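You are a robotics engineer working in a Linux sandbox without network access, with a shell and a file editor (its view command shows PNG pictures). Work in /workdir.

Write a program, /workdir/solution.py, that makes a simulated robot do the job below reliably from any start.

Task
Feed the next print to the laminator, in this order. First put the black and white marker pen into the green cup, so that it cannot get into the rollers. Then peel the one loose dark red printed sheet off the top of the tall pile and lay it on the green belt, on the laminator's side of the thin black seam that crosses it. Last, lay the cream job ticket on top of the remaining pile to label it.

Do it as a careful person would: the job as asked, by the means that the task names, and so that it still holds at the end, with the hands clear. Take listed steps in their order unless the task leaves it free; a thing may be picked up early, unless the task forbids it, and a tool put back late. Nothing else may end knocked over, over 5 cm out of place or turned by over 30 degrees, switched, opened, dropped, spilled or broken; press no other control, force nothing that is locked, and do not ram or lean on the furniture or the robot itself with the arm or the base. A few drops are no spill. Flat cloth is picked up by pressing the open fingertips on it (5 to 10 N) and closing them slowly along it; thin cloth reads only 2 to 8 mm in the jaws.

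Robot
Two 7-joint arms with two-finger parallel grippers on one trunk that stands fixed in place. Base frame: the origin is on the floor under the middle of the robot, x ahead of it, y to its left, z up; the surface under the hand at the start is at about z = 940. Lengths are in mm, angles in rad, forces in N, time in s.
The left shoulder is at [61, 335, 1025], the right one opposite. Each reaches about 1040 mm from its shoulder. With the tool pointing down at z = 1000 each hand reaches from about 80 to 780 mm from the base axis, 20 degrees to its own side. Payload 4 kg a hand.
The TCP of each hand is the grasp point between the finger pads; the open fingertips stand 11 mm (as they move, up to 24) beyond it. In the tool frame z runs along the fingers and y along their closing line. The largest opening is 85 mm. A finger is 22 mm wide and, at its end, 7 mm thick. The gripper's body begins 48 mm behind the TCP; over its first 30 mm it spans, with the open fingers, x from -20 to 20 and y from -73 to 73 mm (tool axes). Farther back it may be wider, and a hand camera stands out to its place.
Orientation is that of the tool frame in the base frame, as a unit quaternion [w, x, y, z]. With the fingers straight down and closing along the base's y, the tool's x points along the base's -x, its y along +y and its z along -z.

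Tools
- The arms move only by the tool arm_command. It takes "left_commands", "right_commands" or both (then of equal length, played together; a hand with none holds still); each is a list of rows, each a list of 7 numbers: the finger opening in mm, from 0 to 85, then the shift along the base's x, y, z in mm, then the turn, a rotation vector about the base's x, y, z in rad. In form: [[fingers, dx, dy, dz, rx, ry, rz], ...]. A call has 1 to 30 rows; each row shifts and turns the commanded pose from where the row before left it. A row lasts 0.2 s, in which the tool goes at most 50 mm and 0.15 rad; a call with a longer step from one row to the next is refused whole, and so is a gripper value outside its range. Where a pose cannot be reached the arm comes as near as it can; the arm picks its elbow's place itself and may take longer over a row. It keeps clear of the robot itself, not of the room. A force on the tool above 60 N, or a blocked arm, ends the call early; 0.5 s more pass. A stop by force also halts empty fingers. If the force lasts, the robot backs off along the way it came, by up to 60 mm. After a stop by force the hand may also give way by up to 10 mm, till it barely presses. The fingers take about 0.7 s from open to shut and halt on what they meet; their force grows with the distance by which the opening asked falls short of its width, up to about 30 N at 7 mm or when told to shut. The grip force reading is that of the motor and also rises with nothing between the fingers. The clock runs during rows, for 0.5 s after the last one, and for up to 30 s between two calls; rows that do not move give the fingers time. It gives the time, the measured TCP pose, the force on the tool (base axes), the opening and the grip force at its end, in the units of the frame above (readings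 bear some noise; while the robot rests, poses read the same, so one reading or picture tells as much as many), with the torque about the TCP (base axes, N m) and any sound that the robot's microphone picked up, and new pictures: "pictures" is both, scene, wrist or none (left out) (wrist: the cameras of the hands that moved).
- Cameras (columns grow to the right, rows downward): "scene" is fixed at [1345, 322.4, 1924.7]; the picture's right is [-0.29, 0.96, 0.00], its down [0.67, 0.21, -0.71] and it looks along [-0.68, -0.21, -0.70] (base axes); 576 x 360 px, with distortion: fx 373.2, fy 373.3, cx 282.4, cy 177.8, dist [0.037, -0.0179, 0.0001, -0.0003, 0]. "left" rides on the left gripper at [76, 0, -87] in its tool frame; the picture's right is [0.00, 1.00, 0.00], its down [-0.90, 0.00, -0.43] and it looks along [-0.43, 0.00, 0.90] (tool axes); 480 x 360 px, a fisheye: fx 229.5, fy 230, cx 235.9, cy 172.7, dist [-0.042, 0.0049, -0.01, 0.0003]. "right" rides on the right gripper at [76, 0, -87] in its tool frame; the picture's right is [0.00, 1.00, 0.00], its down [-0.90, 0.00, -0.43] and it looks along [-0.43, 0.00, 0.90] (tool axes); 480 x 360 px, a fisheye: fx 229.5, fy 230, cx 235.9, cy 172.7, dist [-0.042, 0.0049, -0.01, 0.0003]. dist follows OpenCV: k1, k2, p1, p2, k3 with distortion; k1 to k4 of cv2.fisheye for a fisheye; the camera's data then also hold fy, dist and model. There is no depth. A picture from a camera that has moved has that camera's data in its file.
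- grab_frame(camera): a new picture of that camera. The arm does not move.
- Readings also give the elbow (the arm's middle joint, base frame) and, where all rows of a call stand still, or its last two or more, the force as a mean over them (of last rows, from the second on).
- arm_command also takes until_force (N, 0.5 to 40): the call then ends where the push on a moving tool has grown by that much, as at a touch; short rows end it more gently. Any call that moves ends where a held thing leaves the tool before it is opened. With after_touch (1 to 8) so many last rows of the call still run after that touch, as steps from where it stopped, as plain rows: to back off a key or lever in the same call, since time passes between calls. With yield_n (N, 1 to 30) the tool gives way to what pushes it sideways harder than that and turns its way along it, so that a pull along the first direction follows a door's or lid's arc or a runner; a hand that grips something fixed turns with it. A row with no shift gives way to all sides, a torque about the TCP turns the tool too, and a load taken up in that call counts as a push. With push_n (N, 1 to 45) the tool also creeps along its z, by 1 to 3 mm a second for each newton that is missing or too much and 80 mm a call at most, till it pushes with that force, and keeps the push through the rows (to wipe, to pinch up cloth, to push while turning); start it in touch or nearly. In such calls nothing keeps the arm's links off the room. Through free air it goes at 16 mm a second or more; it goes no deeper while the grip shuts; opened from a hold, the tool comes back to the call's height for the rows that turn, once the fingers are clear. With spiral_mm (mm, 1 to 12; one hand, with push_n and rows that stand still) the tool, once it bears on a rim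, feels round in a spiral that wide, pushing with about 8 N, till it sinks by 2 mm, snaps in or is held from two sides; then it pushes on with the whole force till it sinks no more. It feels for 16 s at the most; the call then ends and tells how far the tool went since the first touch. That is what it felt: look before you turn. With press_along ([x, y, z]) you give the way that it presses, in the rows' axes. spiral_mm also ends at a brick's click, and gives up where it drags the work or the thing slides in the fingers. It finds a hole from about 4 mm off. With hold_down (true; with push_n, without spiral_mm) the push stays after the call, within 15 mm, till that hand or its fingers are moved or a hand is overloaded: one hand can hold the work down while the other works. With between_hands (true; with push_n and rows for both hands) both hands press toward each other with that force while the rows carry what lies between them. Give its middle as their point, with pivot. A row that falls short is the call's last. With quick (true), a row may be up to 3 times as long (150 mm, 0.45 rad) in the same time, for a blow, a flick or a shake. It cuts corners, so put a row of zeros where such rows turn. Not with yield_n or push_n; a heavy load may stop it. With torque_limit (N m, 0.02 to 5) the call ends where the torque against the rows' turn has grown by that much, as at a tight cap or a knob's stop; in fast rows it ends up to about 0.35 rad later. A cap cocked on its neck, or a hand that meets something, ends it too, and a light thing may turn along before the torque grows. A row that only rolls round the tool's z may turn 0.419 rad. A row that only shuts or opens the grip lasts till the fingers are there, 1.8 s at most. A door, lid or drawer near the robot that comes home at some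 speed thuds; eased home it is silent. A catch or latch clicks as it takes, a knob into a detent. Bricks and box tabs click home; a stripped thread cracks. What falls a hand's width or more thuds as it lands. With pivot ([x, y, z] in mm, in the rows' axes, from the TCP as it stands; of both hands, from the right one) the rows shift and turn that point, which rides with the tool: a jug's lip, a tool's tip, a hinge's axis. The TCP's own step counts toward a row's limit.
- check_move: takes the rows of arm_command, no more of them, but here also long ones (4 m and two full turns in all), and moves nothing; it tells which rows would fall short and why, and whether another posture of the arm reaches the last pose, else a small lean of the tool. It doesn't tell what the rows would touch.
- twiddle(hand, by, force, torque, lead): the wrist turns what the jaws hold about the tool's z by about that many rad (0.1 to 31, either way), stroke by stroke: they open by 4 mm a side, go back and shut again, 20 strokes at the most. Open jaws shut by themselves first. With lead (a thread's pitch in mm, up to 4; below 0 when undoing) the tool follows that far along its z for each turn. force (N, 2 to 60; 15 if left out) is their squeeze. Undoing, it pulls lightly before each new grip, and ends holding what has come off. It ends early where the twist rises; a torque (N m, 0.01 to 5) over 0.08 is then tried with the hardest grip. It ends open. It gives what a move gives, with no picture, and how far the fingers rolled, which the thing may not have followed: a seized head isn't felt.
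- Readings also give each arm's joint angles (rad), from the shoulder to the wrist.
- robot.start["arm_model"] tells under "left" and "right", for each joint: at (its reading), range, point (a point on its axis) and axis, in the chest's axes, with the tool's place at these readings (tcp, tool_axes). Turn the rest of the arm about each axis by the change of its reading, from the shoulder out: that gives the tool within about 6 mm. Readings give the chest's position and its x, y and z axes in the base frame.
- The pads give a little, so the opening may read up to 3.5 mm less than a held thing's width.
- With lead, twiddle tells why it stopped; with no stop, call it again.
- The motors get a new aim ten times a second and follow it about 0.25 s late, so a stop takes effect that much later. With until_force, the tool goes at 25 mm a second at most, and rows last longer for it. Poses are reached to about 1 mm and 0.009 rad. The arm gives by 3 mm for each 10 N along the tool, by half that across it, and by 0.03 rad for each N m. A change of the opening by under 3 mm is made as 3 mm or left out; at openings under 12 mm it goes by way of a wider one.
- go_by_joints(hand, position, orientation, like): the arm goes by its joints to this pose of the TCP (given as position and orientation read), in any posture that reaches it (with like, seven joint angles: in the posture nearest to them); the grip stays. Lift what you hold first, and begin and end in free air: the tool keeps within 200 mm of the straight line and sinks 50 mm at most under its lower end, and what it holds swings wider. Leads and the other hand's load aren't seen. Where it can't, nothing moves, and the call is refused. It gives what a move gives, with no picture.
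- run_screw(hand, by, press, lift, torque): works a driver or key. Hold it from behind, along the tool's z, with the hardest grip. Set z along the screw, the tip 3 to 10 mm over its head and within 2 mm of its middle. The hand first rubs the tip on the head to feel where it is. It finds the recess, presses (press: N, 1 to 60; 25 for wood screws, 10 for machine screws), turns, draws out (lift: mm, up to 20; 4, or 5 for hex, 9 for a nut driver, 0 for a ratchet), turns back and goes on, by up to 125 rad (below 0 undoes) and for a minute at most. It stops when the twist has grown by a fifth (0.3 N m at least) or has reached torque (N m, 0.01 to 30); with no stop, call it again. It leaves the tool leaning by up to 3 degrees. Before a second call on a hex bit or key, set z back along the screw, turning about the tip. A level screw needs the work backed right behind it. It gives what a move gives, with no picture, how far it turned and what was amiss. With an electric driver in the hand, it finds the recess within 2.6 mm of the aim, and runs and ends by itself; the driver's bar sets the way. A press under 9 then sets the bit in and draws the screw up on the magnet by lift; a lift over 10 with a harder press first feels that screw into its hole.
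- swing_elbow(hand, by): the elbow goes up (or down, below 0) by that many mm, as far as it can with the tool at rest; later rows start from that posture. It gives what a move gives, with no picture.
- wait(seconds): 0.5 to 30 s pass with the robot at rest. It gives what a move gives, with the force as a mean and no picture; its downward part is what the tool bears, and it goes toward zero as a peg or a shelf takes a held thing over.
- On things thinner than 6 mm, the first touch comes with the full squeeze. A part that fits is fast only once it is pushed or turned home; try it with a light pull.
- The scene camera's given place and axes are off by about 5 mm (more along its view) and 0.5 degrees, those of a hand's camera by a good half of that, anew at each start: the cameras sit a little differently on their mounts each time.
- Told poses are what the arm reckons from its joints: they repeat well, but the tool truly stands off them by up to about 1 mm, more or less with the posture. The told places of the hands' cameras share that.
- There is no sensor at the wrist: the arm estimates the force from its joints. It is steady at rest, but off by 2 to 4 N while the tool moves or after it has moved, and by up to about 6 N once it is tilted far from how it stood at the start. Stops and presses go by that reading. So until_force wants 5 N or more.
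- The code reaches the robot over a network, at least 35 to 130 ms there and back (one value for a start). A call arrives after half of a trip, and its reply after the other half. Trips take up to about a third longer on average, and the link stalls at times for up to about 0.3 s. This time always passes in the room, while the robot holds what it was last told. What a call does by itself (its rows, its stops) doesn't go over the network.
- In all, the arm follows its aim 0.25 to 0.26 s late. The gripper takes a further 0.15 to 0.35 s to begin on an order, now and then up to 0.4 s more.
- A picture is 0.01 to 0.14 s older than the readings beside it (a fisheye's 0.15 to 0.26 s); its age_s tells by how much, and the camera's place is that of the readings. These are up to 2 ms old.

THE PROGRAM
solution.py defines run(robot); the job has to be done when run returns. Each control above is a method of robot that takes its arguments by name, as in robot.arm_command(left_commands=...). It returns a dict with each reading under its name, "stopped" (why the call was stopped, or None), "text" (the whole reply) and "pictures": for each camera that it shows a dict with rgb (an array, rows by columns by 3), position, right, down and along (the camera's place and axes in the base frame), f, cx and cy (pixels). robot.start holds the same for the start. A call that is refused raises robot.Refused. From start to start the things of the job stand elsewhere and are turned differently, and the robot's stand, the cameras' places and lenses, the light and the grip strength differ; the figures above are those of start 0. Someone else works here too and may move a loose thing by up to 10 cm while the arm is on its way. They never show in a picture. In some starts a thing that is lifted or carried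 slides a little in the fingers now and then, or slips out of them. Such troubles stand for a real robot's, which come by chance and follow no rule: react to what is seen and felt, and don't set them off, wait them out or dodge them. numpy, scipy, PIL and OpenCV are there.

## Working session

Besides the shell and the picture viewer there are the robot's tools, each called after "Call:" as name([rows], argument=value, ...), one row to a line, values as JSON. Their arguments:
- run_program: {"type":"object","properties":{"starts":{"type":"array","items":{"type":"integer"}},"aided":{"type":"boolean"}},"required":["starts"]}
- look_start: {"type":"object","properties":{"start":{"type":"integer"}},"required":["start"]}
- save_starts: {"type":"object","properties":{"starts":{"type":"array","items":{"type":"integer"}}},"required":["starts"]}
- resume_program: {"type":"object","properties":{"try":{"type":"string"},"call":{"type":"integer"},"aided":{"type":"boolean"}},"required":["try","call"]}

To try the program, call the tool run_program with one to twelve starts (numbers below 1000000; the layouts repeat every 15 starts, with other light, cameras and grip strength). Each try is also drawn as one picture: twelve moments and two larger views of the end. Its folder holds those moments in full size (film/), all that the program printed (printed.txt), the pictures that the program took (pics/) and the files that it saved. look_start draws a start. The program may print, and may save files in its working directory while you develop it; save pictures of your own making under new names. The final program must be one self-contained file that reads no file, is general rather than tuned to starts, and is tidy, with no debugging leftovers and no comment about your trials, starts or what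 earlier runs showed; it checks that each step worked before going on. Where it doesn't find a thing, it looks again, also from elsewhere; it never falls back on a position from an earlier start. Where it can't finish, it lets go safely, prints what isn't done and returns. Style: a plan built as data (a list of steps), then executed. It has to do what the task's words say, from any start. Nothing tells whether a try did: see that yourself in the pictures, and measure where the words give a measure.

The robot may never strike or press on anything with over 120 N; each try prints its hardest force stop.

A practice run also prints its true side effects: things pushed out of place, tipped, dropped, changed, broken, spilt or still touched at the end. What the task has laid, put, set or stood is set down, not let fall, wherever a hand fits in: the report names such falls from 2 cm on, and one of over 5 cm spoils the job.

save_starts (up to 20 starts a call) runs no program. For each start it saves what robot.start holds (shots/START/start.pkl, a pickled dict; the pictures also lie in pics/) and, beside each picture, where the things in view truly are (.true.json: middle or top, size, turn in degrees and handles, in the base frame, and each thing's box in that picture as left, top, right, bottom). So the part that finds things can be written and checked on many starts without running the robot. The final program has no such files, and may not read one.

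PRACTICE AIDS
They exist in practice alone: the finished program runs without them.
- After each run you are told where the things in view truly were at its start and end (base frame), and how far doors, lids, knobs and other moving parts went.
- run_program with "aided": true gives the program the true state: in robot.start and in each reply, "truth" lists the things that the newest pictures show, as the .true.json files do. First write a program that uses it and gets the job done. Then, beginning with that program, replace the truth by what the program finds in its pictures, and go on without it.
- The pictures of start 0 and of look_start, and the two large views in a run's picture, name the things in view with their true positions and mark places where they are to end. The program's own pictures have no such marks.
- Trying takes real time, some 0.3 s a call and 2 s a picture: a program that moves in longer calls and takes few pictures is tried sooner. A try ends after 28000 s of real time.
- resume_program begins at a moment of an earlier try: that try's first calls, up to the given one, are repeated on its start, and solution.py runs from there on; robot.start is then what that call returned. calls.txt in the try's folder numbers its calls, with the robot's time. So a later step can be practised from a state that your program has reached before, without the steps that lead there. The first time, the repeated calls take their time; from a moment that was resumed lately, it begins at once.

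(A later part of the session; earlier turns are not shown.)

View /workdir/dev/scene_0.png

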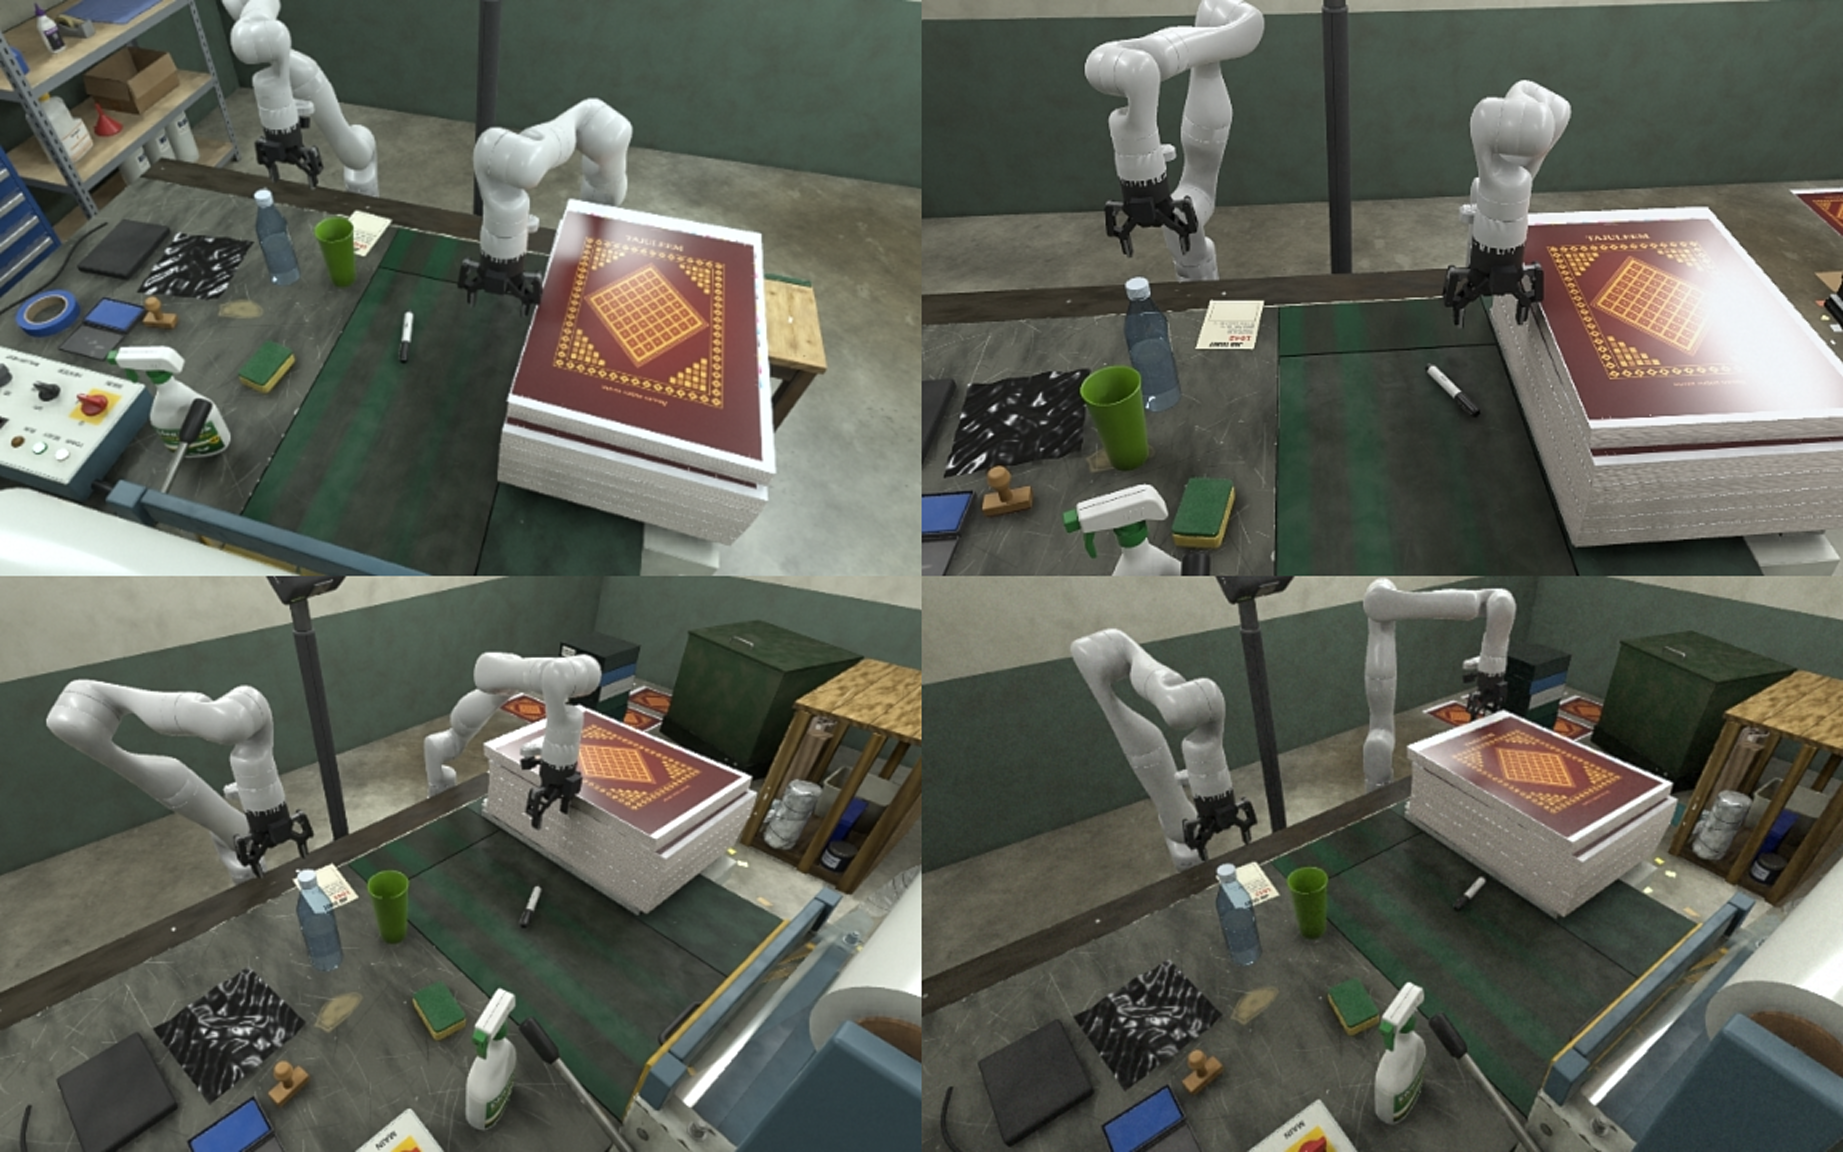

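```bash
cd /workdir; cat > dev/ls2.py <<'E'
import pickle, json, numpy as np, cv2,sys
D=[pickle.load(open(f'shots/{s}/start.pkl','rb')) for s in range(15)]
ims=[d['pictures']['scene']['rgb'][...,::-1] for d in D[4:]]+[np.zeros((360,576,3),np.uint8)]
cv2.imwrite('dev/a.png',np.vstack([np.hstack(ims[i:i+3]) for i in range(0,12,3)]))
ims=[D[s]['pictures'][c]['rgb'][...,::-1] for s in (0,1,3) for c in ('right','left')]
cv2.imwrite('dev/b.png',cv2.resize(np.vstack([np.hstack(ims[i::2]) for i in range(2)]),None,fx=1.3,fy=1.3,interpolation=cv2.INTER_CUBIC))
E
python3 dev/ls2.py; cat shots/3/pics/000_left.true.json
```

```text
{"time_s": 0.0, "things": [{"name": "marker pen", "centre": [666.0, 119.0, 949.0], "size": [135.0, 20.0, 18.0], "yaw": -75.0, "tilt": 0, "foot_top_z": [940.0, 958.0]}, {"name": "green plastic cup", "centre": [526.0, -236.0, 1015.0], "size": [83.0, 81.0, 150.0], "yaw": -113.0, "tilt": 0, "foot_top_z": [940.0, 1090.0], "box": [-4, 216, 1, 227]}, {"name": "printed sheet", "centre": [576.0, 398.0, 1161.0], "corners": [[841.0, 576.0, 1161.0], [321.0, 590.0, 1161.0], [311.0, 220.0, 1160.0], [831.0, 206.0, 1160.0]], "top_z": 1161.0, "own_corners": [[321.0, 590.0, 1161.0], [311.0, 220.0, 1160.0], [831.0, 206.0, 1160.0], [841.0, 576.0, 1161.0]], "lies_open": 1.0, "box": [4, 256, 144, 381]}, {"name": "feed belt", "top": [710.0, 9.0, 940.0], "size": [396.0, 600.0], "yaw": -90.0}, {"name": "job ticket", "centre": [300.0, -280.0, 940.0], "corners": [[379.0, -236.0, 940.0], [232.0, -220.0, 940.0], [221.0, -324.0, 940.0], [368.0, -340.0, 940.0]], "top_z": 940.0, "own_corners": [[232.0, -220.0, 940.0], [221.0, -324.0, 940.0], [368.0, -340.0, 940.0], [379.0, -236.0, 940.0]], "lies_open": 1.0}, {"name": "top print stack", "top": [576.0, 398.0, 1160.0], "size": [360.0, 510.0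], "yaw": -90.0}, {"name": "bottle cap", "centre": [495.0, -385.0, 1168.0], "size": [33.0, 33.0, 16.0], "yaw": -90.0, "tilt": 0, "foot_top_z": [1160.0, 1176.0]}, {"name": "water bottle", "centre": [495.0, -385.0, 1056.0], "size": [68.0, 68.0, 233.0], "yaw": -90.0, "tilt": 0, "foot_top_z": [940.0, 1173.0]}, {"name": "emergency stop", "centre": [282.0, 499.0, 969.0], "handles": [[282.0, 499.0, 974.0]], "moves": "slides", "axis": [0.0, 0.0, -1.0], "now": 0.0, "shut_open": [0.0, 7.0], "box": [165, 127, 197, 158]}, {"name": "speed knob", "centre": [286.0, 566.0, 950.0], "handles": [[286.0, 566.0, 954.0]], "moves": "turns", "axis": [0.0, 0.0, -1.0], "pivot": [286.0, 566.0, 941.0], "now": 0.0, "shut_open": [-135.0, 135.0], "box": [229, 128, 251, 151]}, {"name": "green start button", "centre": [343.0, 566.0, 955.0], "handles": [[343.0, 566.0, 961.0]], "moves": "slides", "axis": [0.0, 0.0, -1.0], "now": -0.0, "shut_open": [0.0, 5.0], "box": [230, 175, 247, 189]}, {"name": "red stop button", "centre": [343.0, 509.0, 955.0], "handles": [[343.0, 509.0, 961.0]], "moves": "slides", "axis": [0.0, 0.0, -1.0], "now": -0.0, "shut_open": [0.0, 5.0], "box": [188, 174, 203, 189]}, {"name": "paper slip", "centre": [259.0, 338.0, 940.0], "corners": [[265.0, 318.0, 940.0], [265.0, 358.0, 940.0], [254.0, 358.0, 940.0], [254.0, 318.0, 940.0]], "top_z": 940.0, "own_corners": [[254.0, 358.0, 940.0], [254.0, 318.0, 940.0], [265.0, 318.0, 940.0], [265.0, 358.0, 940.0]], "lies_open": 1.0, "box": [73, 120, 95, 130]}, {"name": "stack of printed sheets", "centre": [578.0, 398.0, 1144.0], "size": [370.0, 524.0, 32.0], "yaw": -91.0, "tilt": 0, "foot_top_z": [1128.0, 1161.0], "box": [-2, 228, 287, 323]}, {"name": "flattened black plastic bag", "centre": [522.0, -600.0, 943.0], "corners": [[638.0, -683.0, 940.0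], [608.0, -490.0, 948.0], [407.0, -517.0, 940.0], [437.0, -710.0, 948.0]], "top_z": 948.0, "own_corners": [[407.0, -517.0, 940.0], [437.0, -710.0, 948.0], [638.0, -683.0, 940.0], [608.0, -490.0, 948.0]], "lies_open": 0.97}, {"name": "stack of printed sheets", "centre": [606.0, 394.0, 1113.0], "size": [370.0, 524.0, 32.0], "yaw": -90.0, "tilt": 0, "foot_top_z": [1096.0, 1129.0], "box": [-3, 223, 260, 285]}]}
```

View /workdir/dev/a.png

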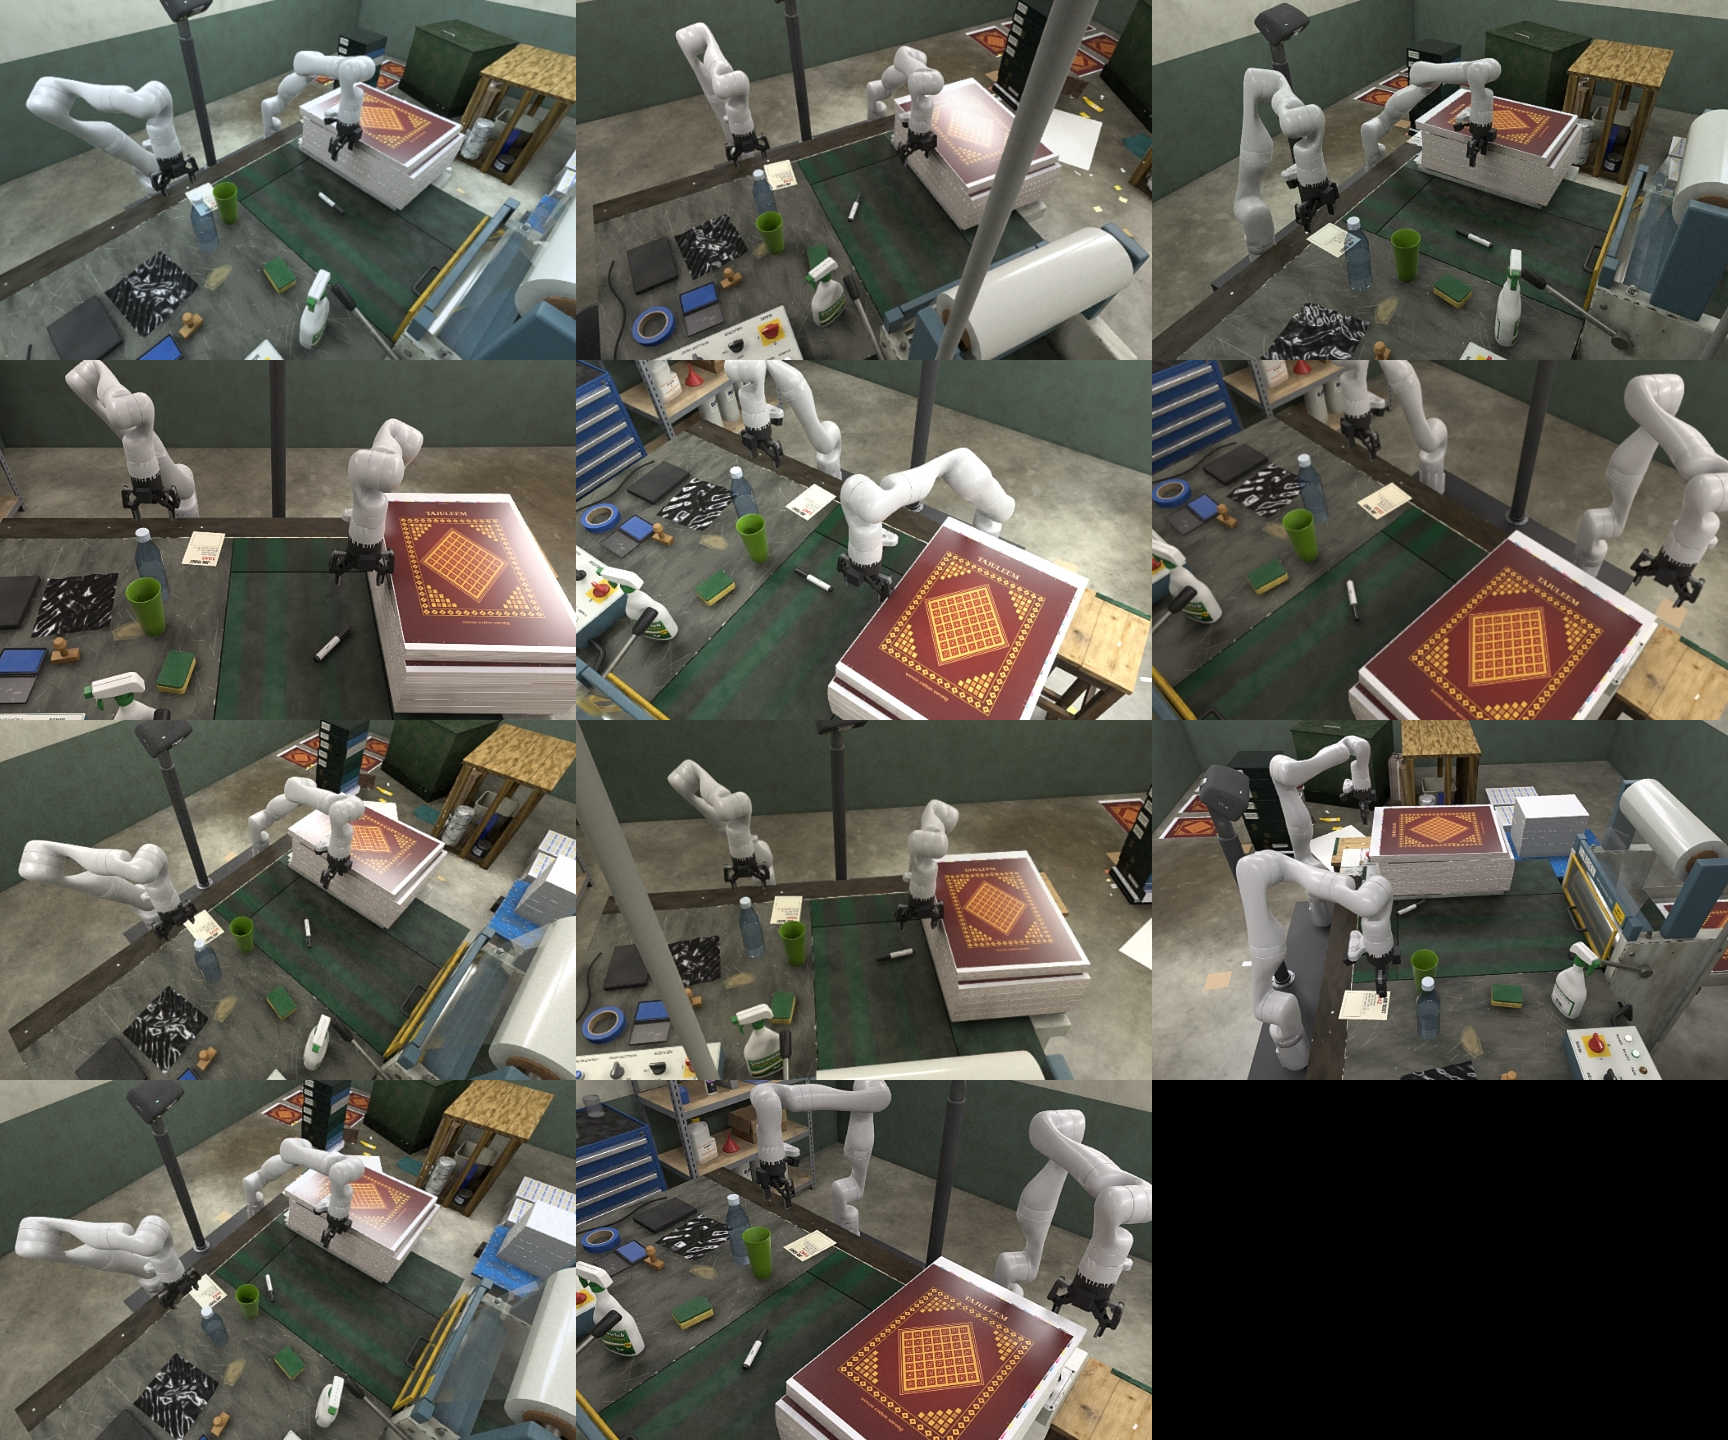

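View /workdir/dev/b.png

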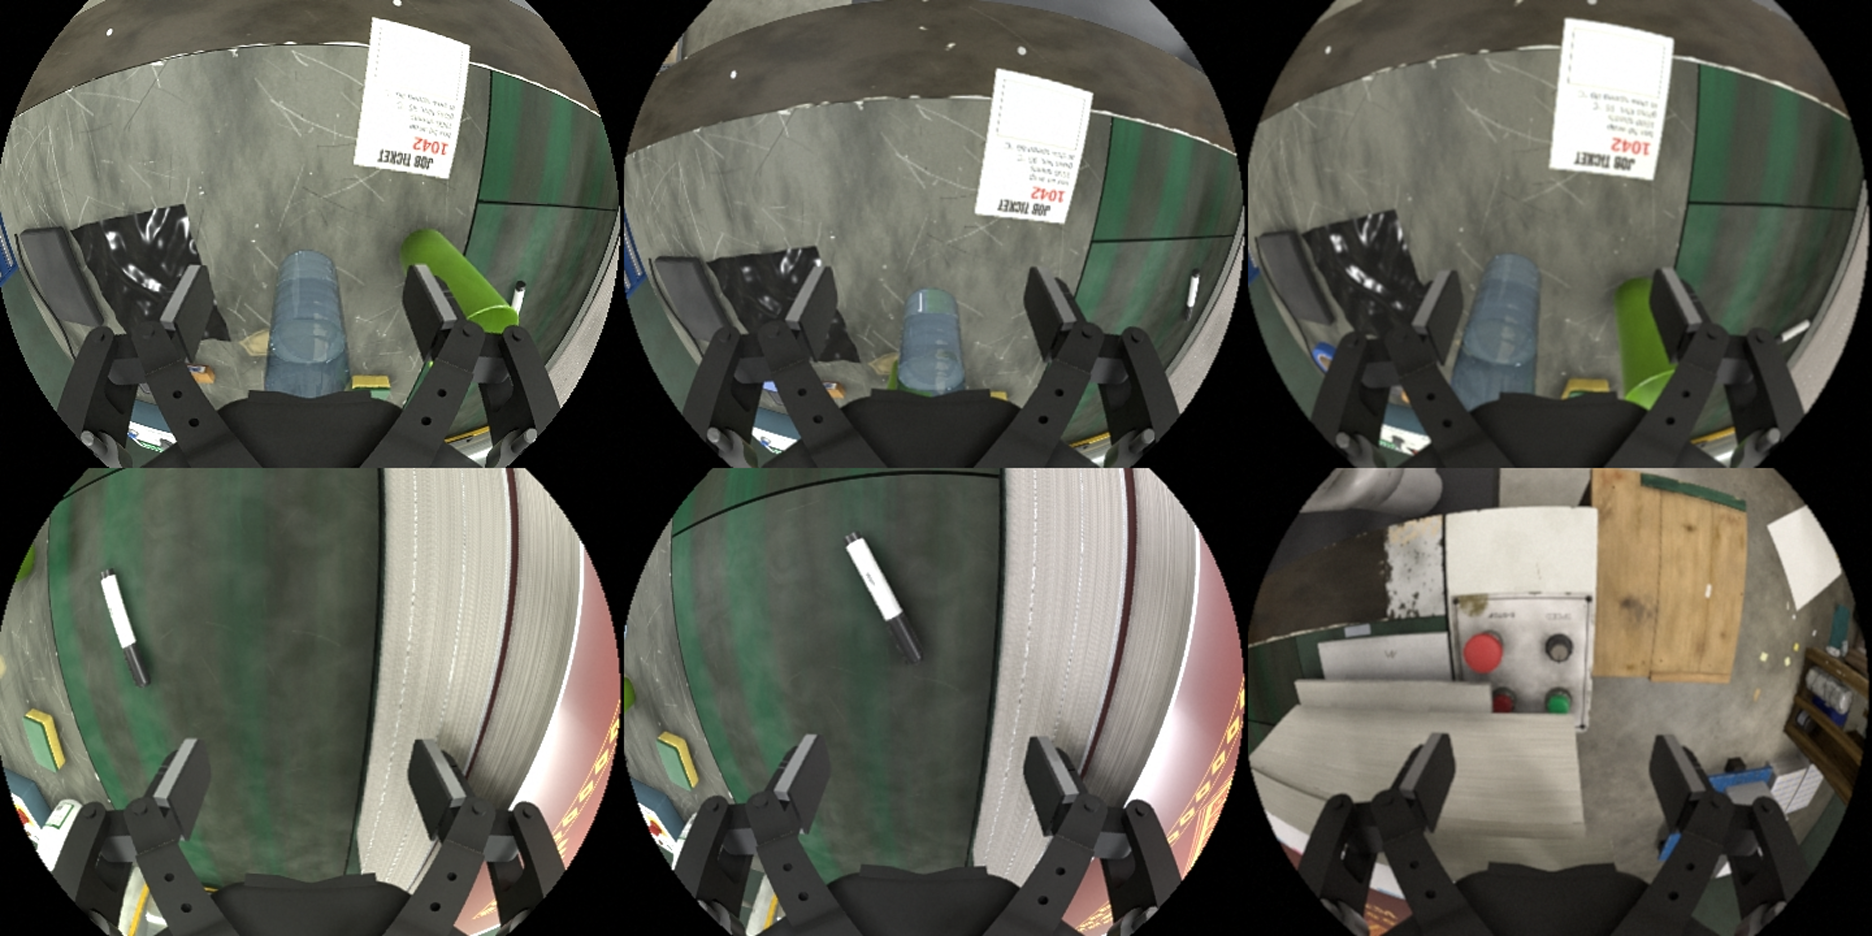

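```bash
cd /workdir; cat > dev/lib0.py <<'E'
import numpy as np, cv2, pickle, json
from scipy.spatial.transform import Rotation as Rot
np.set_printoptions(precision=1, suppress=True, linewidth=160)
DOWN=np.diag([-1.,1,-1])
def rv(v): return Rot.from_rotvec(np.asarray(v,float)).as_matrix()
def qR(q): return Rot.from_quat([q[1],q[2],q[3],q[0]]).as_matrix()
def Rq(R):
    q=Rot.from_matrix(R).as_quat(); return [float(q[3]),float(q[0]),float(q[1]),float(q[2])]
def tool(yaw=0,pitch=0,roll=0):
    """yaw about z; pitch>0 swings the fingers toward the heading (camera goes below); roll about the tool z"""
    return rv([0,0,np.radians(yaw)])@rv([0,-np.radians(pitch),0])@DOWN@rv([0,0,np.radians(roll)])
class B:
    def __init__(s,robot):
        s.r=robot; s.last=robot.start; s.grip={h:min(85,robot.start[h+'_width']) for h in('left','right')}; s.n=0
    def pose(s,h): return np.array(s.last[h+'_position'],float), qR(s.last[h+'_orientation'])
    def rows(s,h,way,step=40,ang=.13):
        p,R=s.pose(h); out=[]
        for w in way:
            p1=p if w[0] is None else np.array(w[0],float); R1=R if w[1] is None else w[1]
            if len(w)>2 and w[2] is not None: s.grip[h]=w[2]
            st=w[3] if len(w)>3 else step
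            d=p1-p; a=Rot.from_matrix(R1@R.T).as_rotvec()
            n=int(max(1,np.ceil(np.linalg.norm(d)/st),np.ceil(np.linalg.norm(a)/ang)))
            out+=[[float(s.grip[h])]+list(map(float,d/n))+list(map(float,a/n))]*n
            p,R=p1,R1
        return out
    def cmd(s,h,rows,**k):
        for i in range(0,len(rows),30):
            kk=dict(k)
            if i+30<len(rows): kk.pop('pictures',None)
            s.last=s.r.arm_command(**{h+'_commands':rows[i:i+30]},**kk)
            if s.last['stopped']: break
        s.say(h); return s.last
    def say(s,h):
        L=s.last
        print(f"t={L['time']:.1f} {h} p={L[h+'_position']} F={L[h+'_wrist_force']} w={L[h+'_width']} g={L[h+'_finger_force']} q={L[h+'_joint angles']} stop={L['stopped']}")
        extra=[l for l in L['text'].split('\n') if not l.startswith(('left_','right_','time','chest'))]
        if extra: print('    ',extra)
    def go(s,h,p=None,R=None,g=None,step=40,**k): return s.cmd(h,s.rows(h,[(p,R,g)],step),**k)
    def path(s,h,way,step=40,**k): return s.cmd(h,s.rows(h,way,step),**k)
    def joints(s,h,p,R,like=None):
        k={} if like is None else {'like':list(map(float,like))}
        s.last=s.r.go_by_joints(hand=h,position=list(map(float,p)),orientation=Rq(R),**k); s.say(h); return s.last
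    def truth(s,*names):
        for t in s.last.get('truth',[]):
            if t['name'] in names: print('   TRUTH',{k:v for k,v in t.items() if k not in('box','corners')})
E
cat > dev/e1.py <<'E'
def run(robot):
    b=B(robot)
    print(robot.start.keys()); print([m for m in dir(robot) if not m.startswith('_')])
    b.go('left',[617,150,1300],DOWN)
    r=b.go('left',[600,60,1400],tool(0,-25),pictures='both')
    print(r['text']); print(r.keys())
    b.go('left',[700,60,1300],tool(0,15),pictures='wrist')
    b.go('left',[600,440,1450],tool(0,-25),pictures='wrist')
    b.go('left',[380,330,1250],tool(0,-25),pictures='wrist')
    b.go('left',[750,300,1250],tool(0,-10),pictures='wrist')
    b.go('left',[400,560,1250],tool(0,-25),pictures='wrist')
    b.go('right',[330,-230,1130],tool(0,-25),pictures='wrist')
    b.go('right',[250,-230,1030],tool(0,0),pictures='wrist')
    b.go('right',[250,-330,1030],tool(60,10),pictures='wrist')
    b.go('right',[300,-330,1300],tool(0,0))
    b.go('right',[600,-330,1400],tool(0,-20),pictures='wrist')
    r=robot.grab_frame(camera='right'); print(r.keys(), r['text'])
    r=robot.check_move(right_commands=[[85,500,0,0,0,0,0]]); print(r)
E
cat dev/lib0.py dev/e1.py > solution.py
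```

```text
(no output)
```

Call:
run_program(starts=[0], aided=true)

```text
start 0: the program ran to its end; ended at 19 s after 14 calls; force stops 0; side effects: none; picture: runs/002_start0/film.png
truly, at the start (base frame, mm): marker pen middle [593.0, -3.0, 949.0], turned 15.0 degrees; green plastic cup middle [465.0, -203.0, 1015.0], turned 24.0 degrees; printed sheet middle [576.0, 448.0, 1161.0], its own corners [[321.0, 640.0, 1161.0], [311.0, 270.0, 1160.0], [831.0, 256.0, 1160.0], [841.0, 626.0, 1161.0]], 100% lying open; feed belt top [710.0, 59.0, 940.0], turned -90.0 degrees; job ticket middle [300.0, -230.0, 940.0], its own corners [[232.0, -170.0, 940.0], [221.0, -274.0, 940.0], [368.0, -290.0, 940.0], [379.0, -186.0, 940.0]], 100% lying open; top print stack top [576.0, 448.0, 1160.0], turned -90.0 degrees; bottle cap middle [495.0, -335.0, 1168.0], turned -90.0 degrees; water bottle middle [495.0, -335.0, 1056.0], turned -90.0 degrees; stack of printed sheets middle [606.0, 444.0, 1113.0], turned -90.0 degrees; stack of printed sheets middle [609.0, 443.0, 1081.0], turned -90.0 degrees; stack of printed sheets middle [578.0, 448.0, 1144.0], turned -91.0 degrees; waste paper pad middle [582.0, 382.0, 953.0], turned -90.0 degrees; stack of printed sheets middle [608.0, 444.0, 1049.0], turned -90.0 degrees; waste paper pad middle [572.0, 406.0, 966.0], turned -91.0 degrees; stack of printed sheets middle [606.0, 443.0, 1017.0], turned -90.0 degrees; stack of printed sheets middle [604.0, 444.0, 986.0], turned -90.0 degrees
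truly, at the end (base frame, mm): marker pen middle [593.0, -3.0, 949.0], turned 15.0 degrees; green plastic cup middle [465.0, -203.0, 1015.0], turned 24.0 degrees; printed sheet middle [576.0, 448.0, 1161.0], its own corners [[321.0, 640.0, 1161.0], [311.0, 270.0, 1160.0], [831.0, 256.0, 1160.0], [841.0, 626.0, 1161.0]], 100% lying open; feed belt top [710.0, 59.0, 940.0], turned -90.0 degrees; job ticket middle [300.0, -230.0, 940.0], its own corners [[232.0, -170.0, 940.0], [221.0, -274.0, 940.0], [368.0, -290.0, 940.0], [379.0, -186.0, 940.0]], 100% lying open; top print stack top [576.0, 448.0, 1160.0], turned -90.0 degrees; stack of printed sheets middle [578.0, 448.0, 1144.0], turned -91.0 degrees; stack of printed sheets middle [606.0, 444.0, 1113.0], turned -90.0 degrees; bottle cap middle [495.0, -335.0, 1168.0], turned -90.0 degrees; stack of printed sheets middle [609.0, 443.0, 1081.0], turned -90.0 degrees; stack of printed sheets middle [608.0, 444.0, 1049.0], turned -90.0 degrees; stack of printed sheets middle [606.0, 443.0, 1017.0], turned -90.0 degrees; waste paper pad middle [582.0, 382.0, 953.0], turned -90.0 degrees; waste paper pad middle [572.0, 406.0, 966.0], turned -91.0 degrees; stack of printed sheets middle [604.0, 444.0, 986.0], turned -90.0 degrees; waste paper pad middle [549.0, 408.0, 942.0], turned -91.0 degrees
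plastic cup', 'centre': [465.0, -203.0, 1015.0], 'size': [83.0, 81.0, 150.0], 'yaw': 24.0, 'tilt': 0, 'foot_top_z': [940.0, 1090.0]}, {'name': 'printed sheet', 'centre': [576.0, 448.0, 1161.0], 'corners': [[841.0, 626.0, 1161.0], [321.0, 640.0, 1161.0], [311.0, 270.0, 1160.0], [831.0, 256.0, 1160.0]], 'top_z': 1161.0, 'own_corners': [[321.0, 640.0, 1161.0], [311.0, 270.0, 1160.0], [831.0, 256.0, 1160.0], [841.0, 626.0, 1161.0]], 'lies_open': 1.0}, {'name': 'feed belt', 'top': [710.0, 59.0, 940.0], 'size': [396.0, 600.0], 'yaw': -90.0}, {'name': 'job ticket', 'centre': [300.0, -230.0, 940.0], 'corners': [[379.0, -186.0, 940.0], [232.0, -170.0, 940.0], [221.0, -274.0, 940.0], [368.0, -290.0, 940.0]], 'top_z': 940.0, 'own_corners': [[232.0, -170.0, 940.0], [221.0, -274.0, 940.0], [368.0, -290.0, 940.0], [379.0, -186.0, 940.0]], 'lies_open': 1.0}, {'name': 'top print stack', 'top': [576.0, 448.0, 1160.0], 'size': [360.0, 510.0], 'yaw': -90.0}, {'name': 'stack of printed sheets', 'centre': [578.0, 448.0, 1144.0], 'size': [370.0, 524.0, 32.0], 'yaw': -91.0, 'tilt': 0, 'foot_top_z': [1128.0, 1161.0]}, {'name': 'stack of printed sheets', 'centre': [606.0, 444.0, 1113.0], 'size': [370.0, 524.0, 32.0], 'yaw': -90.0, 'tilt': 0, 'foot_top_z': [1096.0, 1129.0]}, {'name': 'bottle cap', 'centre': [495.0, -335.0, 1168.0], 'size': [33.0, 33.0, 16.0], 'yaw': -90.0, 'tilt': 0, 'foot_top_z': [1160.0, 1176.0]}, {'name': 'stack of printed sheets', 'centre': [609.0, 443.0, 1081.0], 'size': [370.0, 521.0, 32.0], 'yaw': -90.0, 'tilt': 0, 'foot_top_z': [1065.0, 1097.0]}, {'name': 'stack of printed sheets', 'centre': [608.0, 444.0, 1049.0], 'size': [370.0, 522.0, 32.0], 'yaw': -90.0, 'tilt': 0, 'foot_top_z': [1033.0, 1065.0]}, {'name': 'stack of printed sheets', 'centre': [606.0, 443.0, 1017.0], 'size':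 [370.0, 523.0, 32.0], 'yaw': -90.0, 'tilt': 0, 'foot_top_z': [1001.0, 1034.0]}, {'name': 'waste paper pad', 'centre': [582.0, 382.0, 953.0], 'size': [238.0, 520.0, 18.0], 'yaw': -90.0, 'tilt': 0, 'foot_top_z': [943.0, 962.0]}, {'name': 'waste paper pad', 'centre': [572.0, 406.0, 966.0], 'size': [280.0, 520.0, 8.0], 'yaw': -91.0, 'tilt': 0, 'foot_top_z': [961.0, 970.0]}, {'name': 'stack of printed sheets', 'centre': [604.0, 444.0, 986.0], 'size': [370.0, 522.0, 32.0], 'yaw': -90.0, 'tilt': 0, 'foot_top_z': [969.0, 1002.0]}, {'name': 'waste paper pad', 'centre': [549.0, 408.0, 942.0], 'size': [190.0, 560.0, 4.0], 'yaw': -91.0, 'tilt': 0, 'foot_top_z': [940.0, 944.0]}], 'pictures': {}}
```

```bash
cd /workdir; ls runs/002_start0 runs/002_start0/*/; cut -c1-420 runs/002_start0/printed.txt; cat runs/002_start0/calls.txt | cut -c1-200
cat > dev/mos.py <<'E'
import sys,cv2,numpy as np
# mos.py out ncol scale files...
out,nc,sc=sys.argv[1],int(sys.argv[2]),float(sys.argv[3]); fs=sys.argv[4:]
ims=[cv2.imread(f) for f in fs]
H=max(i.shape[0] for i in ims);W=max(i.shape[1] for i in ims)
T=[]
for f,i in zip(fs,ims):
    t=np.zeros((H,W,3),np.uint8); t[:i.shape[0],:i.shape[1]]=i
    t=cv2.resize(t,None,fx=sc,fy=sc,interpolation=cv2.INTER_CUBIC if sc>1 else cv2.INTER_AREA)
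    p=f.split('/'); cv2.putText(t,(p[1] if len(p)>2 else '')+' '+p[-1][:-4],(3,12),0,.42,(0,255,255),1); T.append(t)
while len(T)%nc: T.append(np.zeros_like(T[0]))
cv2.imwrite(out,np.vstack([np.hstack(T[i:i+nc]) for i in range(0,len(T),nc)]))
E
python3 dev/mos.py dev/a.png 4 1 $(ls runs/002_start0/pics/*.png | grep -v -e 000_ -e scene)
```

```text
runs/002_start0:
calls.txt
film
film.png
pics
printed.txt
solution.py

runs/002_start0/film/:
00_0s.png
01_0s.png
02_3s.png
03_3s.png
04_3s.png
05_8s.png
06_8s.png
07_14s.png
08_14s.png
09_14s.png
10_19s.png
11_19s.png

runs/002_start0/pics/:
000_left.json
000_left.png
000_right.json
000_right.png
000_scene.json
000_scene.png
002_left.json
002_left.png
002_scene.json
002_scene.png
003_left.json
003_left.png
004_left.json
004_left.png
005_left.json
005_left.png
006_left.json
006_left.png
007_left.json
007_left.png
009_right.json
009_right.png
010_right.json
010_right.png
011_right.json
011_right.png
014_right.json
014_right.png
015_right.json
015_right.png
dict_keys(['stopped', 'text', 'time', 'left_position', 'left_orientation', 'left_wrist_force', 'left_moment', 'left_width', 'left_finger_force', 'left_joint angles', 'left_elbow', 'right_position', 'right_orientation', 'right_wrist_force', 'right_moment', 'right_width', 'right_finger_force', 'right_joint angles', 'right_elbow', 'chest position', 'chest axes', 'truth', 'pictures', 'arm_model'])
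['Refused', 'start']
t=1.9 left p=[615.9, 184.3, 1162.9] F=[0.7, -0.3, -0.2] w=85.1 g=0.1 q=[0.25, 0.784, -0.021, 0.291, 0.016, 2.063, 2.883] stop=None
     ['left hand out of reach, approached as far as the arm can: row 2 (row 2: joint 6 at its end (1 is at the shoulder); short by 36.0 mm and 0.0 rad)', "left joints allow a turn about the tool's z of: [0.175, -5.934]"]
t=2.6 left p=[615.0, 184.1, 1163.7] F=[1.5, -0.4, 0.0] w=85.1 g=0.0 q=[0.25, 0.782, -0.023, 0.293, 0.016, 2.063, 2.882] stop=None
     ['left hand out of reach, approached as far as the arm can: row 1 (row 1: joint 6 at its end (1 is at the shoulder); short by 37.0 mm and 0.07 rad)', "left joints allow a turn about the tool's z of: [0.175, -5.934]"]
time: 2.6
left_position: [615.0, 184.1, 1163.7]
left_orientation: [0.002, 0.0, 1.0, -0.001]
left_wrist_force: [1.5, -0.4, 0.0]
left_moment: [0.2, 0.11, 0.01]
left_width: 85.1
left_finger_force: 0.0
left_joint angles: [0.25, 0.782, -0.023, 0.293, 0.016, 2.063, 2.882]
left_elbow: [348.9, 261.9, 1322.9]
left hand out of reach, approached as far as the arm can: row 1 (row 1: joint 6 at its end (1 is at the shoulder); short by 37.0 mm and 0.07 rad)
right_position: [373.9, -335.3, 1129.2]
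right_orientation: [0.0, 0.0, 1.0, 0.0]
right_wrist_force: [-0.1, 0.3, 0.4]
right_moment: [-0.02, -0.08, -0.09]
right_width: 85.1
right_finger_force: 0.0
right_joint angles: [1.82, -0.483, 1.223, 1.621, 0.456, 1.684, 2.56]
right_elbow: [115.9, -512.1, 1400.0]
left joints allow a turn about the tool's z of: [0.175, -5.934]
chest position: [-0.1, 0.1, 1024.7]
chest axes: [[1.0, 0.0, 0.0], [0.0, 1.0, 0.0], [0.0, 0.0, 1.0]]
dict_keys(['stopped', 'text', 'time', 'left_position', 'left_orientation', 'left_wrist_force', 'left_moment', 'left_width', 'left_finger_force', 'left_joint angles', 'left_elbow', 'left hand out of reach, approached as far as the arm can', 'right_position', 'right_orientation', 'right_wrist_force', 'right_moment', 'right_width', 'right_finger_force', 'right_joint angles', 'right_elbow', "left joints allow a turn abou
t=3.4 left p=[616.3, 181.0, 1166.5] F=[0.5, -0.4, -0.4] w=85.1 g=0.1 q=[0.257, 0.78, -0.023, 0.288, 0.019, 2.058, 2.88] stop=None
     ['left hand out of reach, approached as far as the arm can: row 1 (row 1: joint 6 at its end (1 is at the shoulder); short by 29.0 mm and 0.035 rad)', "left joints allow a turn about the tool's z of: [0.175, -5.934]"]
t=4.5 left p=[614.8, 188.6, 1174.0] F=[-0.2, -0.9, -0.3] w=85.1 g=0.1 q=[0.267, 0.75, 0.124, 0.316, -0.099, 2.046, 2.916] stop=None
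     ['left hand out of reach, approached as far as the arm can: row 1 (row 1: joint 6 at its end (1 is at the shoulder); short by 28.0 mm and 0.052 rad)', "left joints allow a turn about the tool's z of: [0.175, -5.934]"]
t=5.7 left p=[582.1, 208.2, 1183.2] F=[1.4, -1.4, 0.6] w=85.1 g=0.0 q=[0.194, 0.675, -0.098, 0.442, 0.049, 2.053, 2.894] stop=None
     ['left hand out of reach, approached as far as the arm can: row 2 (row 2: joint 6 at its end (1 is at the shoulder); short by 32.0 mm and 0.07 rad)', "left joints allow a turn about the tool's z of: [0.175, -5.934]"]
t=6.9 left p=[590.0, 214.2, 1187.4] F=[-0.6, -0.9, -0.5] w=85.1 g=0.1 q=[0.133, 0.691, -0.293, 0.412, 0.183, 2.051, 2.857] stop=None
     ['left hand out of reach, approached as far as the arm can: row 1 (row 1: joint 6 at its end (1 is at the shoulder); short by 23.0 mm and 0.052 rad)', "left joints allow a turn about the tool's z of: [0.175, -6.109]"]
t=8.1 left p=[569.8, 249.3, 1193.0] F=[-0.2, -1.1, 0.0] w=85.1 g=0.0 q=[0.112, 0.616, -0.091, 0.518, 0.026, 2.042, 2.958] stop=None
     ['left hand out of reach, approached as far as the arm can: row 2 (row 2: joint 6 at its end (1 is at the shoulder); short by 40.0 mm and 0.052 rad)', "left joints allow a turn about the tool's z of: [0.175, -6.109]"]
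t=9.5 right p=[329.6, -230.1, 1130.1] F=[0.2, 1.3, -0.2] w=85.1 g=0.1 q=[2.498, -0.531, 1.707, 1.433, 0.218, 1.943, 2.334] stop=None
     ["right joints allow a turn about the tool's z of: [5.76, -1.047]"]
t=11.0 right p=[250.6, -230.3, 1030.0] F=[1.2, 2.0, 1.0] w=85.1 g=0.0 q=[1.773, -0.447, 0.848, 2.112, 0.339, 1.344, 2.087] stop=None
     ["right joints allow a turn about the tool's z of: [5.76, -2.094]"]
t=13.8 right p=[249.4, -330.3, 1029.7] F=[0.0, 2.5, 0.7] w=85.1 g=0.0 q=[1.841, -1.025, 0.593, 2.196, 0.572, 1.676, 2.855] stop=None
     ["right joints allow a turn about the tool's z of: [0.0, -0.524]"]
t=17.6 right p=[296.3, -329.5, 1279.4] F=[0.8, 2.9, 0.3] w=85.1 g=0.2 q=[0.812, -0.161, 0.613, 1.211, 0.101, 2.051, 3.06] stop=None
     ['right hand out of reach, approached as far as the arm can: row 9 (row 9: joint 6, 7 at its end (1 is at the shoulder); short by 20.0 mm and 0.07 rad)', "right joints allow a turn about the tool's z of: [6.283, 0.0]"]
t=18.4 right p=[300.6, -329.6, 1280.6] F=[1.5, 2.1, 0.2] w=85.1 g=0.1 q=[0.81, -0.148, 0.627, 1.199, 0.094, 2.051, 3.074] stop=None
     ['right hand out of reach, approached as far as the arm can: row 1 (row 1: joint 6, 7 at its end (1 is at the shoulder); short by 32.0 mm and 0.035 rad)', "right joints allow a turn about the tool's z of: [6.283, 0.0]"]
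dict_keys(['stopped', 'text', 'taken', 'truth', 'pictures']) taken
{'stopped': None, 'text': 'right hand would fall short: row 1 (row 1: joint 6, 7 at its end (1 is at the shoulder); short by 401.0 mm and 0.017 rad; no clear posture reaches the last pose from here)', 'right hand would fall short': 'row 1 (row 1: joint 6, 7 at its end (1 is at the shoulder); short by 401.0 mm and 0.017 rad; no clear posture reaches the last pose from here)', 'truth': [{'name': 'marker pen', 'centre':
1 1.9 s arm_command
2 2.6 s arm_command
3 3.4 s arm_command
4 4.5 s arm_command
5 5.7 s arm_command
6 6.9 s arm_command
7 8.1 s arm_command
8 9.5 s arm_command
9 11.0 s arm_command
10 13.8 s arm_command
11 17.6 s arm_command
12 18.4 s arm_command
13 18.5 s grab_frame
14 18.6 s check_move
```

View /workdir/dev/a.png

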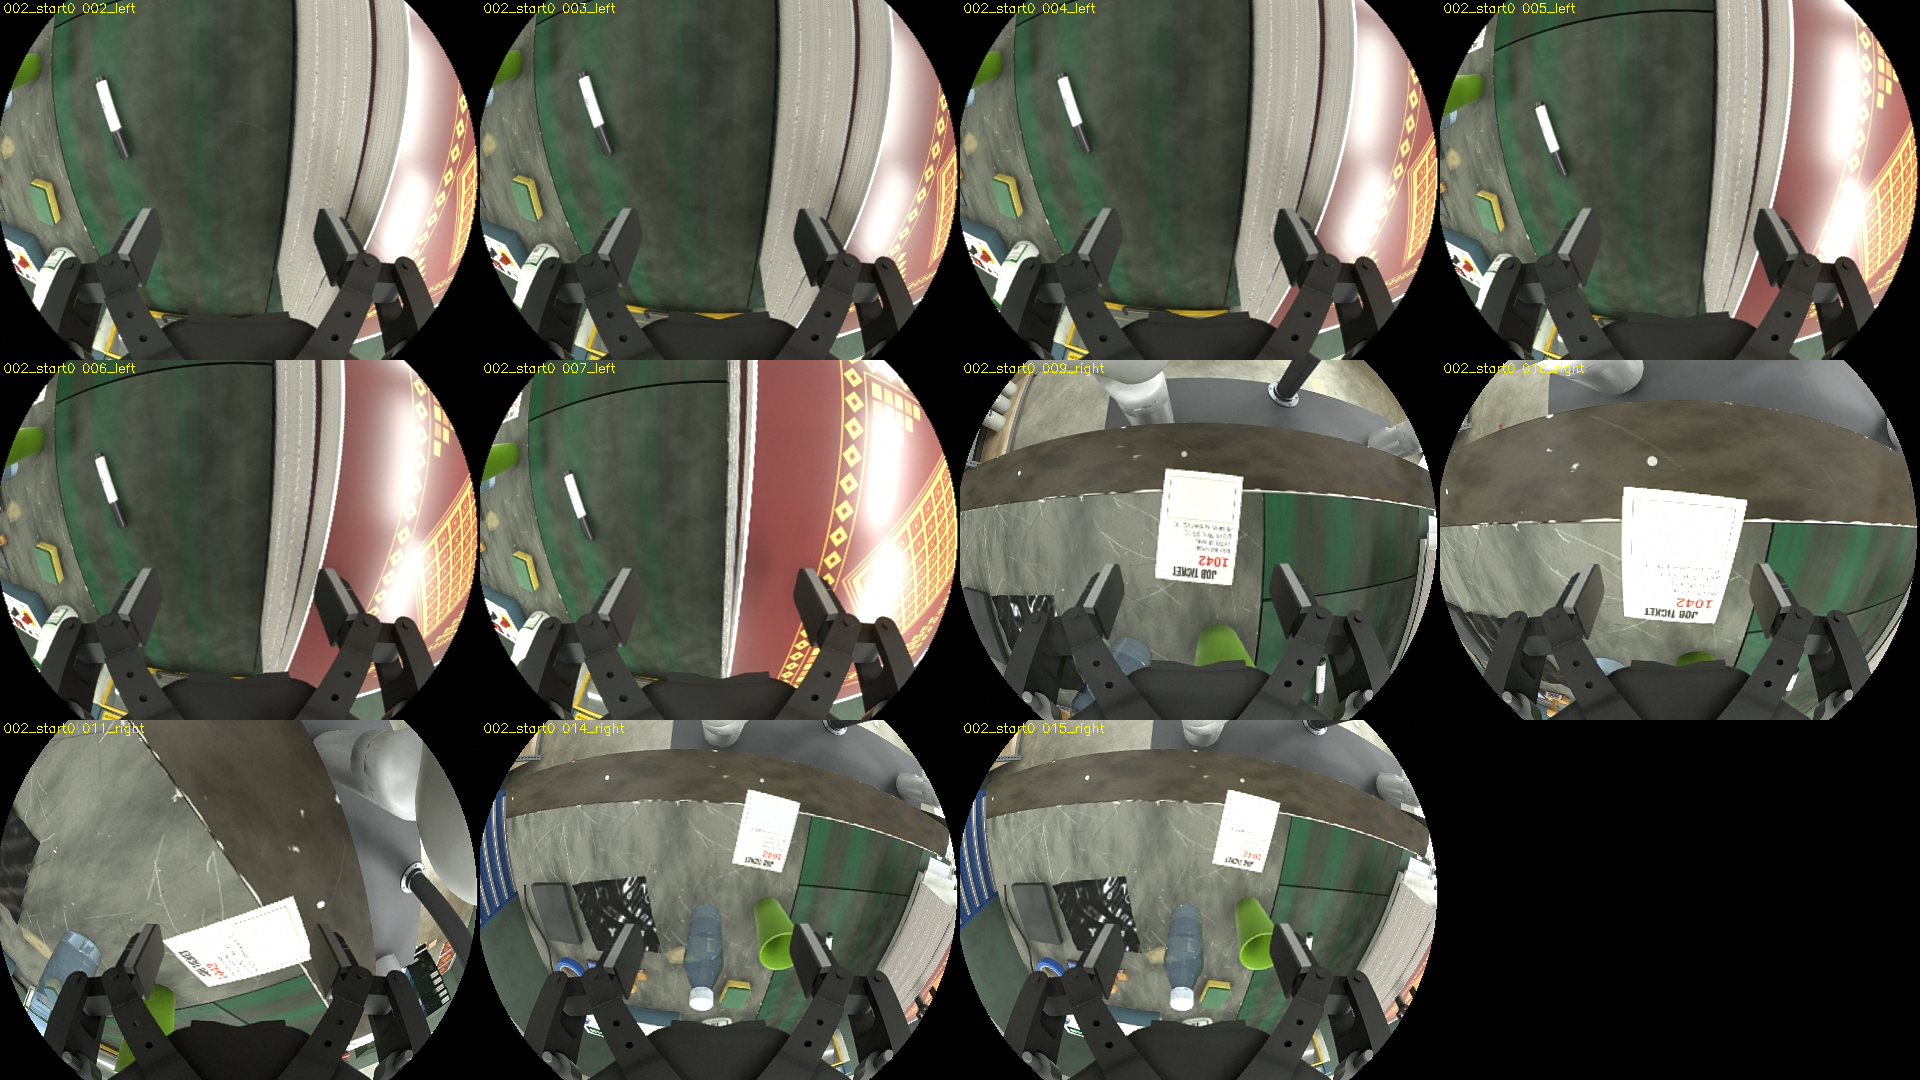

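```bash
cd /workdir; cat > dev/cam.py <<'E'
import numpy as np, cv2, json
from scipy.spatial.transform import Rotation as Rot
np.set_printoptions(precision=1, suppress=True, linewidth=160)
def load(p):
    p=p[:-4] if p.endswith('.png') else p
    d=json.load(open(p+'.json')); d['rgb']=cv2.imread(p+'.png')[...,::-1].copy(); return d
def axes(c): return np.array([c['right'],c['down'],c['along']],float)
def K(c): return np.array([[c['f'],0,c['cx']],[0,c['fy'],c['cy']],[0,0,1.]])
def proj(c,P):
    P=np.asarray(P,float); X=(P-np.array(c['position']))@axes(c).T
    d=np.array(c['dist'],float)
    if c['model']=='fisheye':
        r=np.hypot(X[...,0],X[...,1])+1e-9; t=np.arctan2(r,X[...,2])
        td=t*(1+d[0]*t**2+d[1]*t**4+d[2]*t**6+d[3]*t**8); x=X[...,0]/r*td; y=X[...,1]/r*td
    else:
        z=np.maximum(X[...,2],1e-3); a=X[...,0]/z; b=X[...,1]/z; r2=np.minimum(a*a+b*b,2); k=1+d[0]*r2+d[1]*r2**2+d[4]*r2**3
        x=a*k+2*d[2]*a*b+d[3]*(r2+2*a*a); y=b*k+d[2]*(r2+2*b*b)+2*d[3]*a*b
    return np.stack([x*c['f']+c['cx'],y*c['fy']+c['cy']],-1)
def ray(c,uv):
    uv=np.asarray(uv,float).reshape(-1,1,2); d=np.array(c['dist'],float)
    n=(cv2.fisheye.undistortPoints(uv,K(c),d) if c['model']=='fisheye' else cv2.undistortPoints(uv,K(c),d)).reshape(-1,2)
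    v=np.c_[n,np.ones(len(n))]@axes(c); return v/np.linalg.norm(v,axis=1,keepdims=True)
def onz(c,uv,z):
    v=ray(c,uv); p=np.array(c['position']); return p+v*((z-p[2])/v[:,2])[:,None]
def tri(obs):
    A=np.zeros((3,3));b=np.zeros(3)
    for c,uv in obs:
        v=ray(c,uv)[0]; M=np.eye(3)-np.outer(v,v); A+=M; b+=M@np.array(c['position'])
    return np.linalg.solve(A,b)
def top(c,z,x0,x1,y0,y1,res=1.):
    X,Y=np.meshgrid(np.arange(x0,x1,res),np.arange(y0,y1,res),indexing='ij')
    uv=proj(c,np.stack([X,Y,np.full_like(X,z)],-1)).astype(np.float32)
    return cv2.remap(c['rgb'],uv[...,0],uv[...,1],cv2.INTER_CUBIC)
E
python3 - <<'E'
import sys; sys.path.insert(0,'dev')
from cam import *
R='runs/002_start0/pics/'
a,b,c,d=[load(R+n) for n in('009_right','010_right','011_right','014_right')]
print('dot',tri([(a,(224,94)),(b,(212,101)),(c,(321,185)),(d,(282,61))]))
print('ticket corner',tri([(a,(206,109)),(b,(184,127)),(c,(294,177)),(d,(269,70))]))
cv2.imwrite('dev/a.png',np.hstack([top(k,940,100,500,-450,-50,1) for k in (a,b,c,d)])[...,::-1])
E
```

```text
dot [ 197.4 -250.3  936.8]
ticket corner [ 218.3 -274.1  937.2]
```

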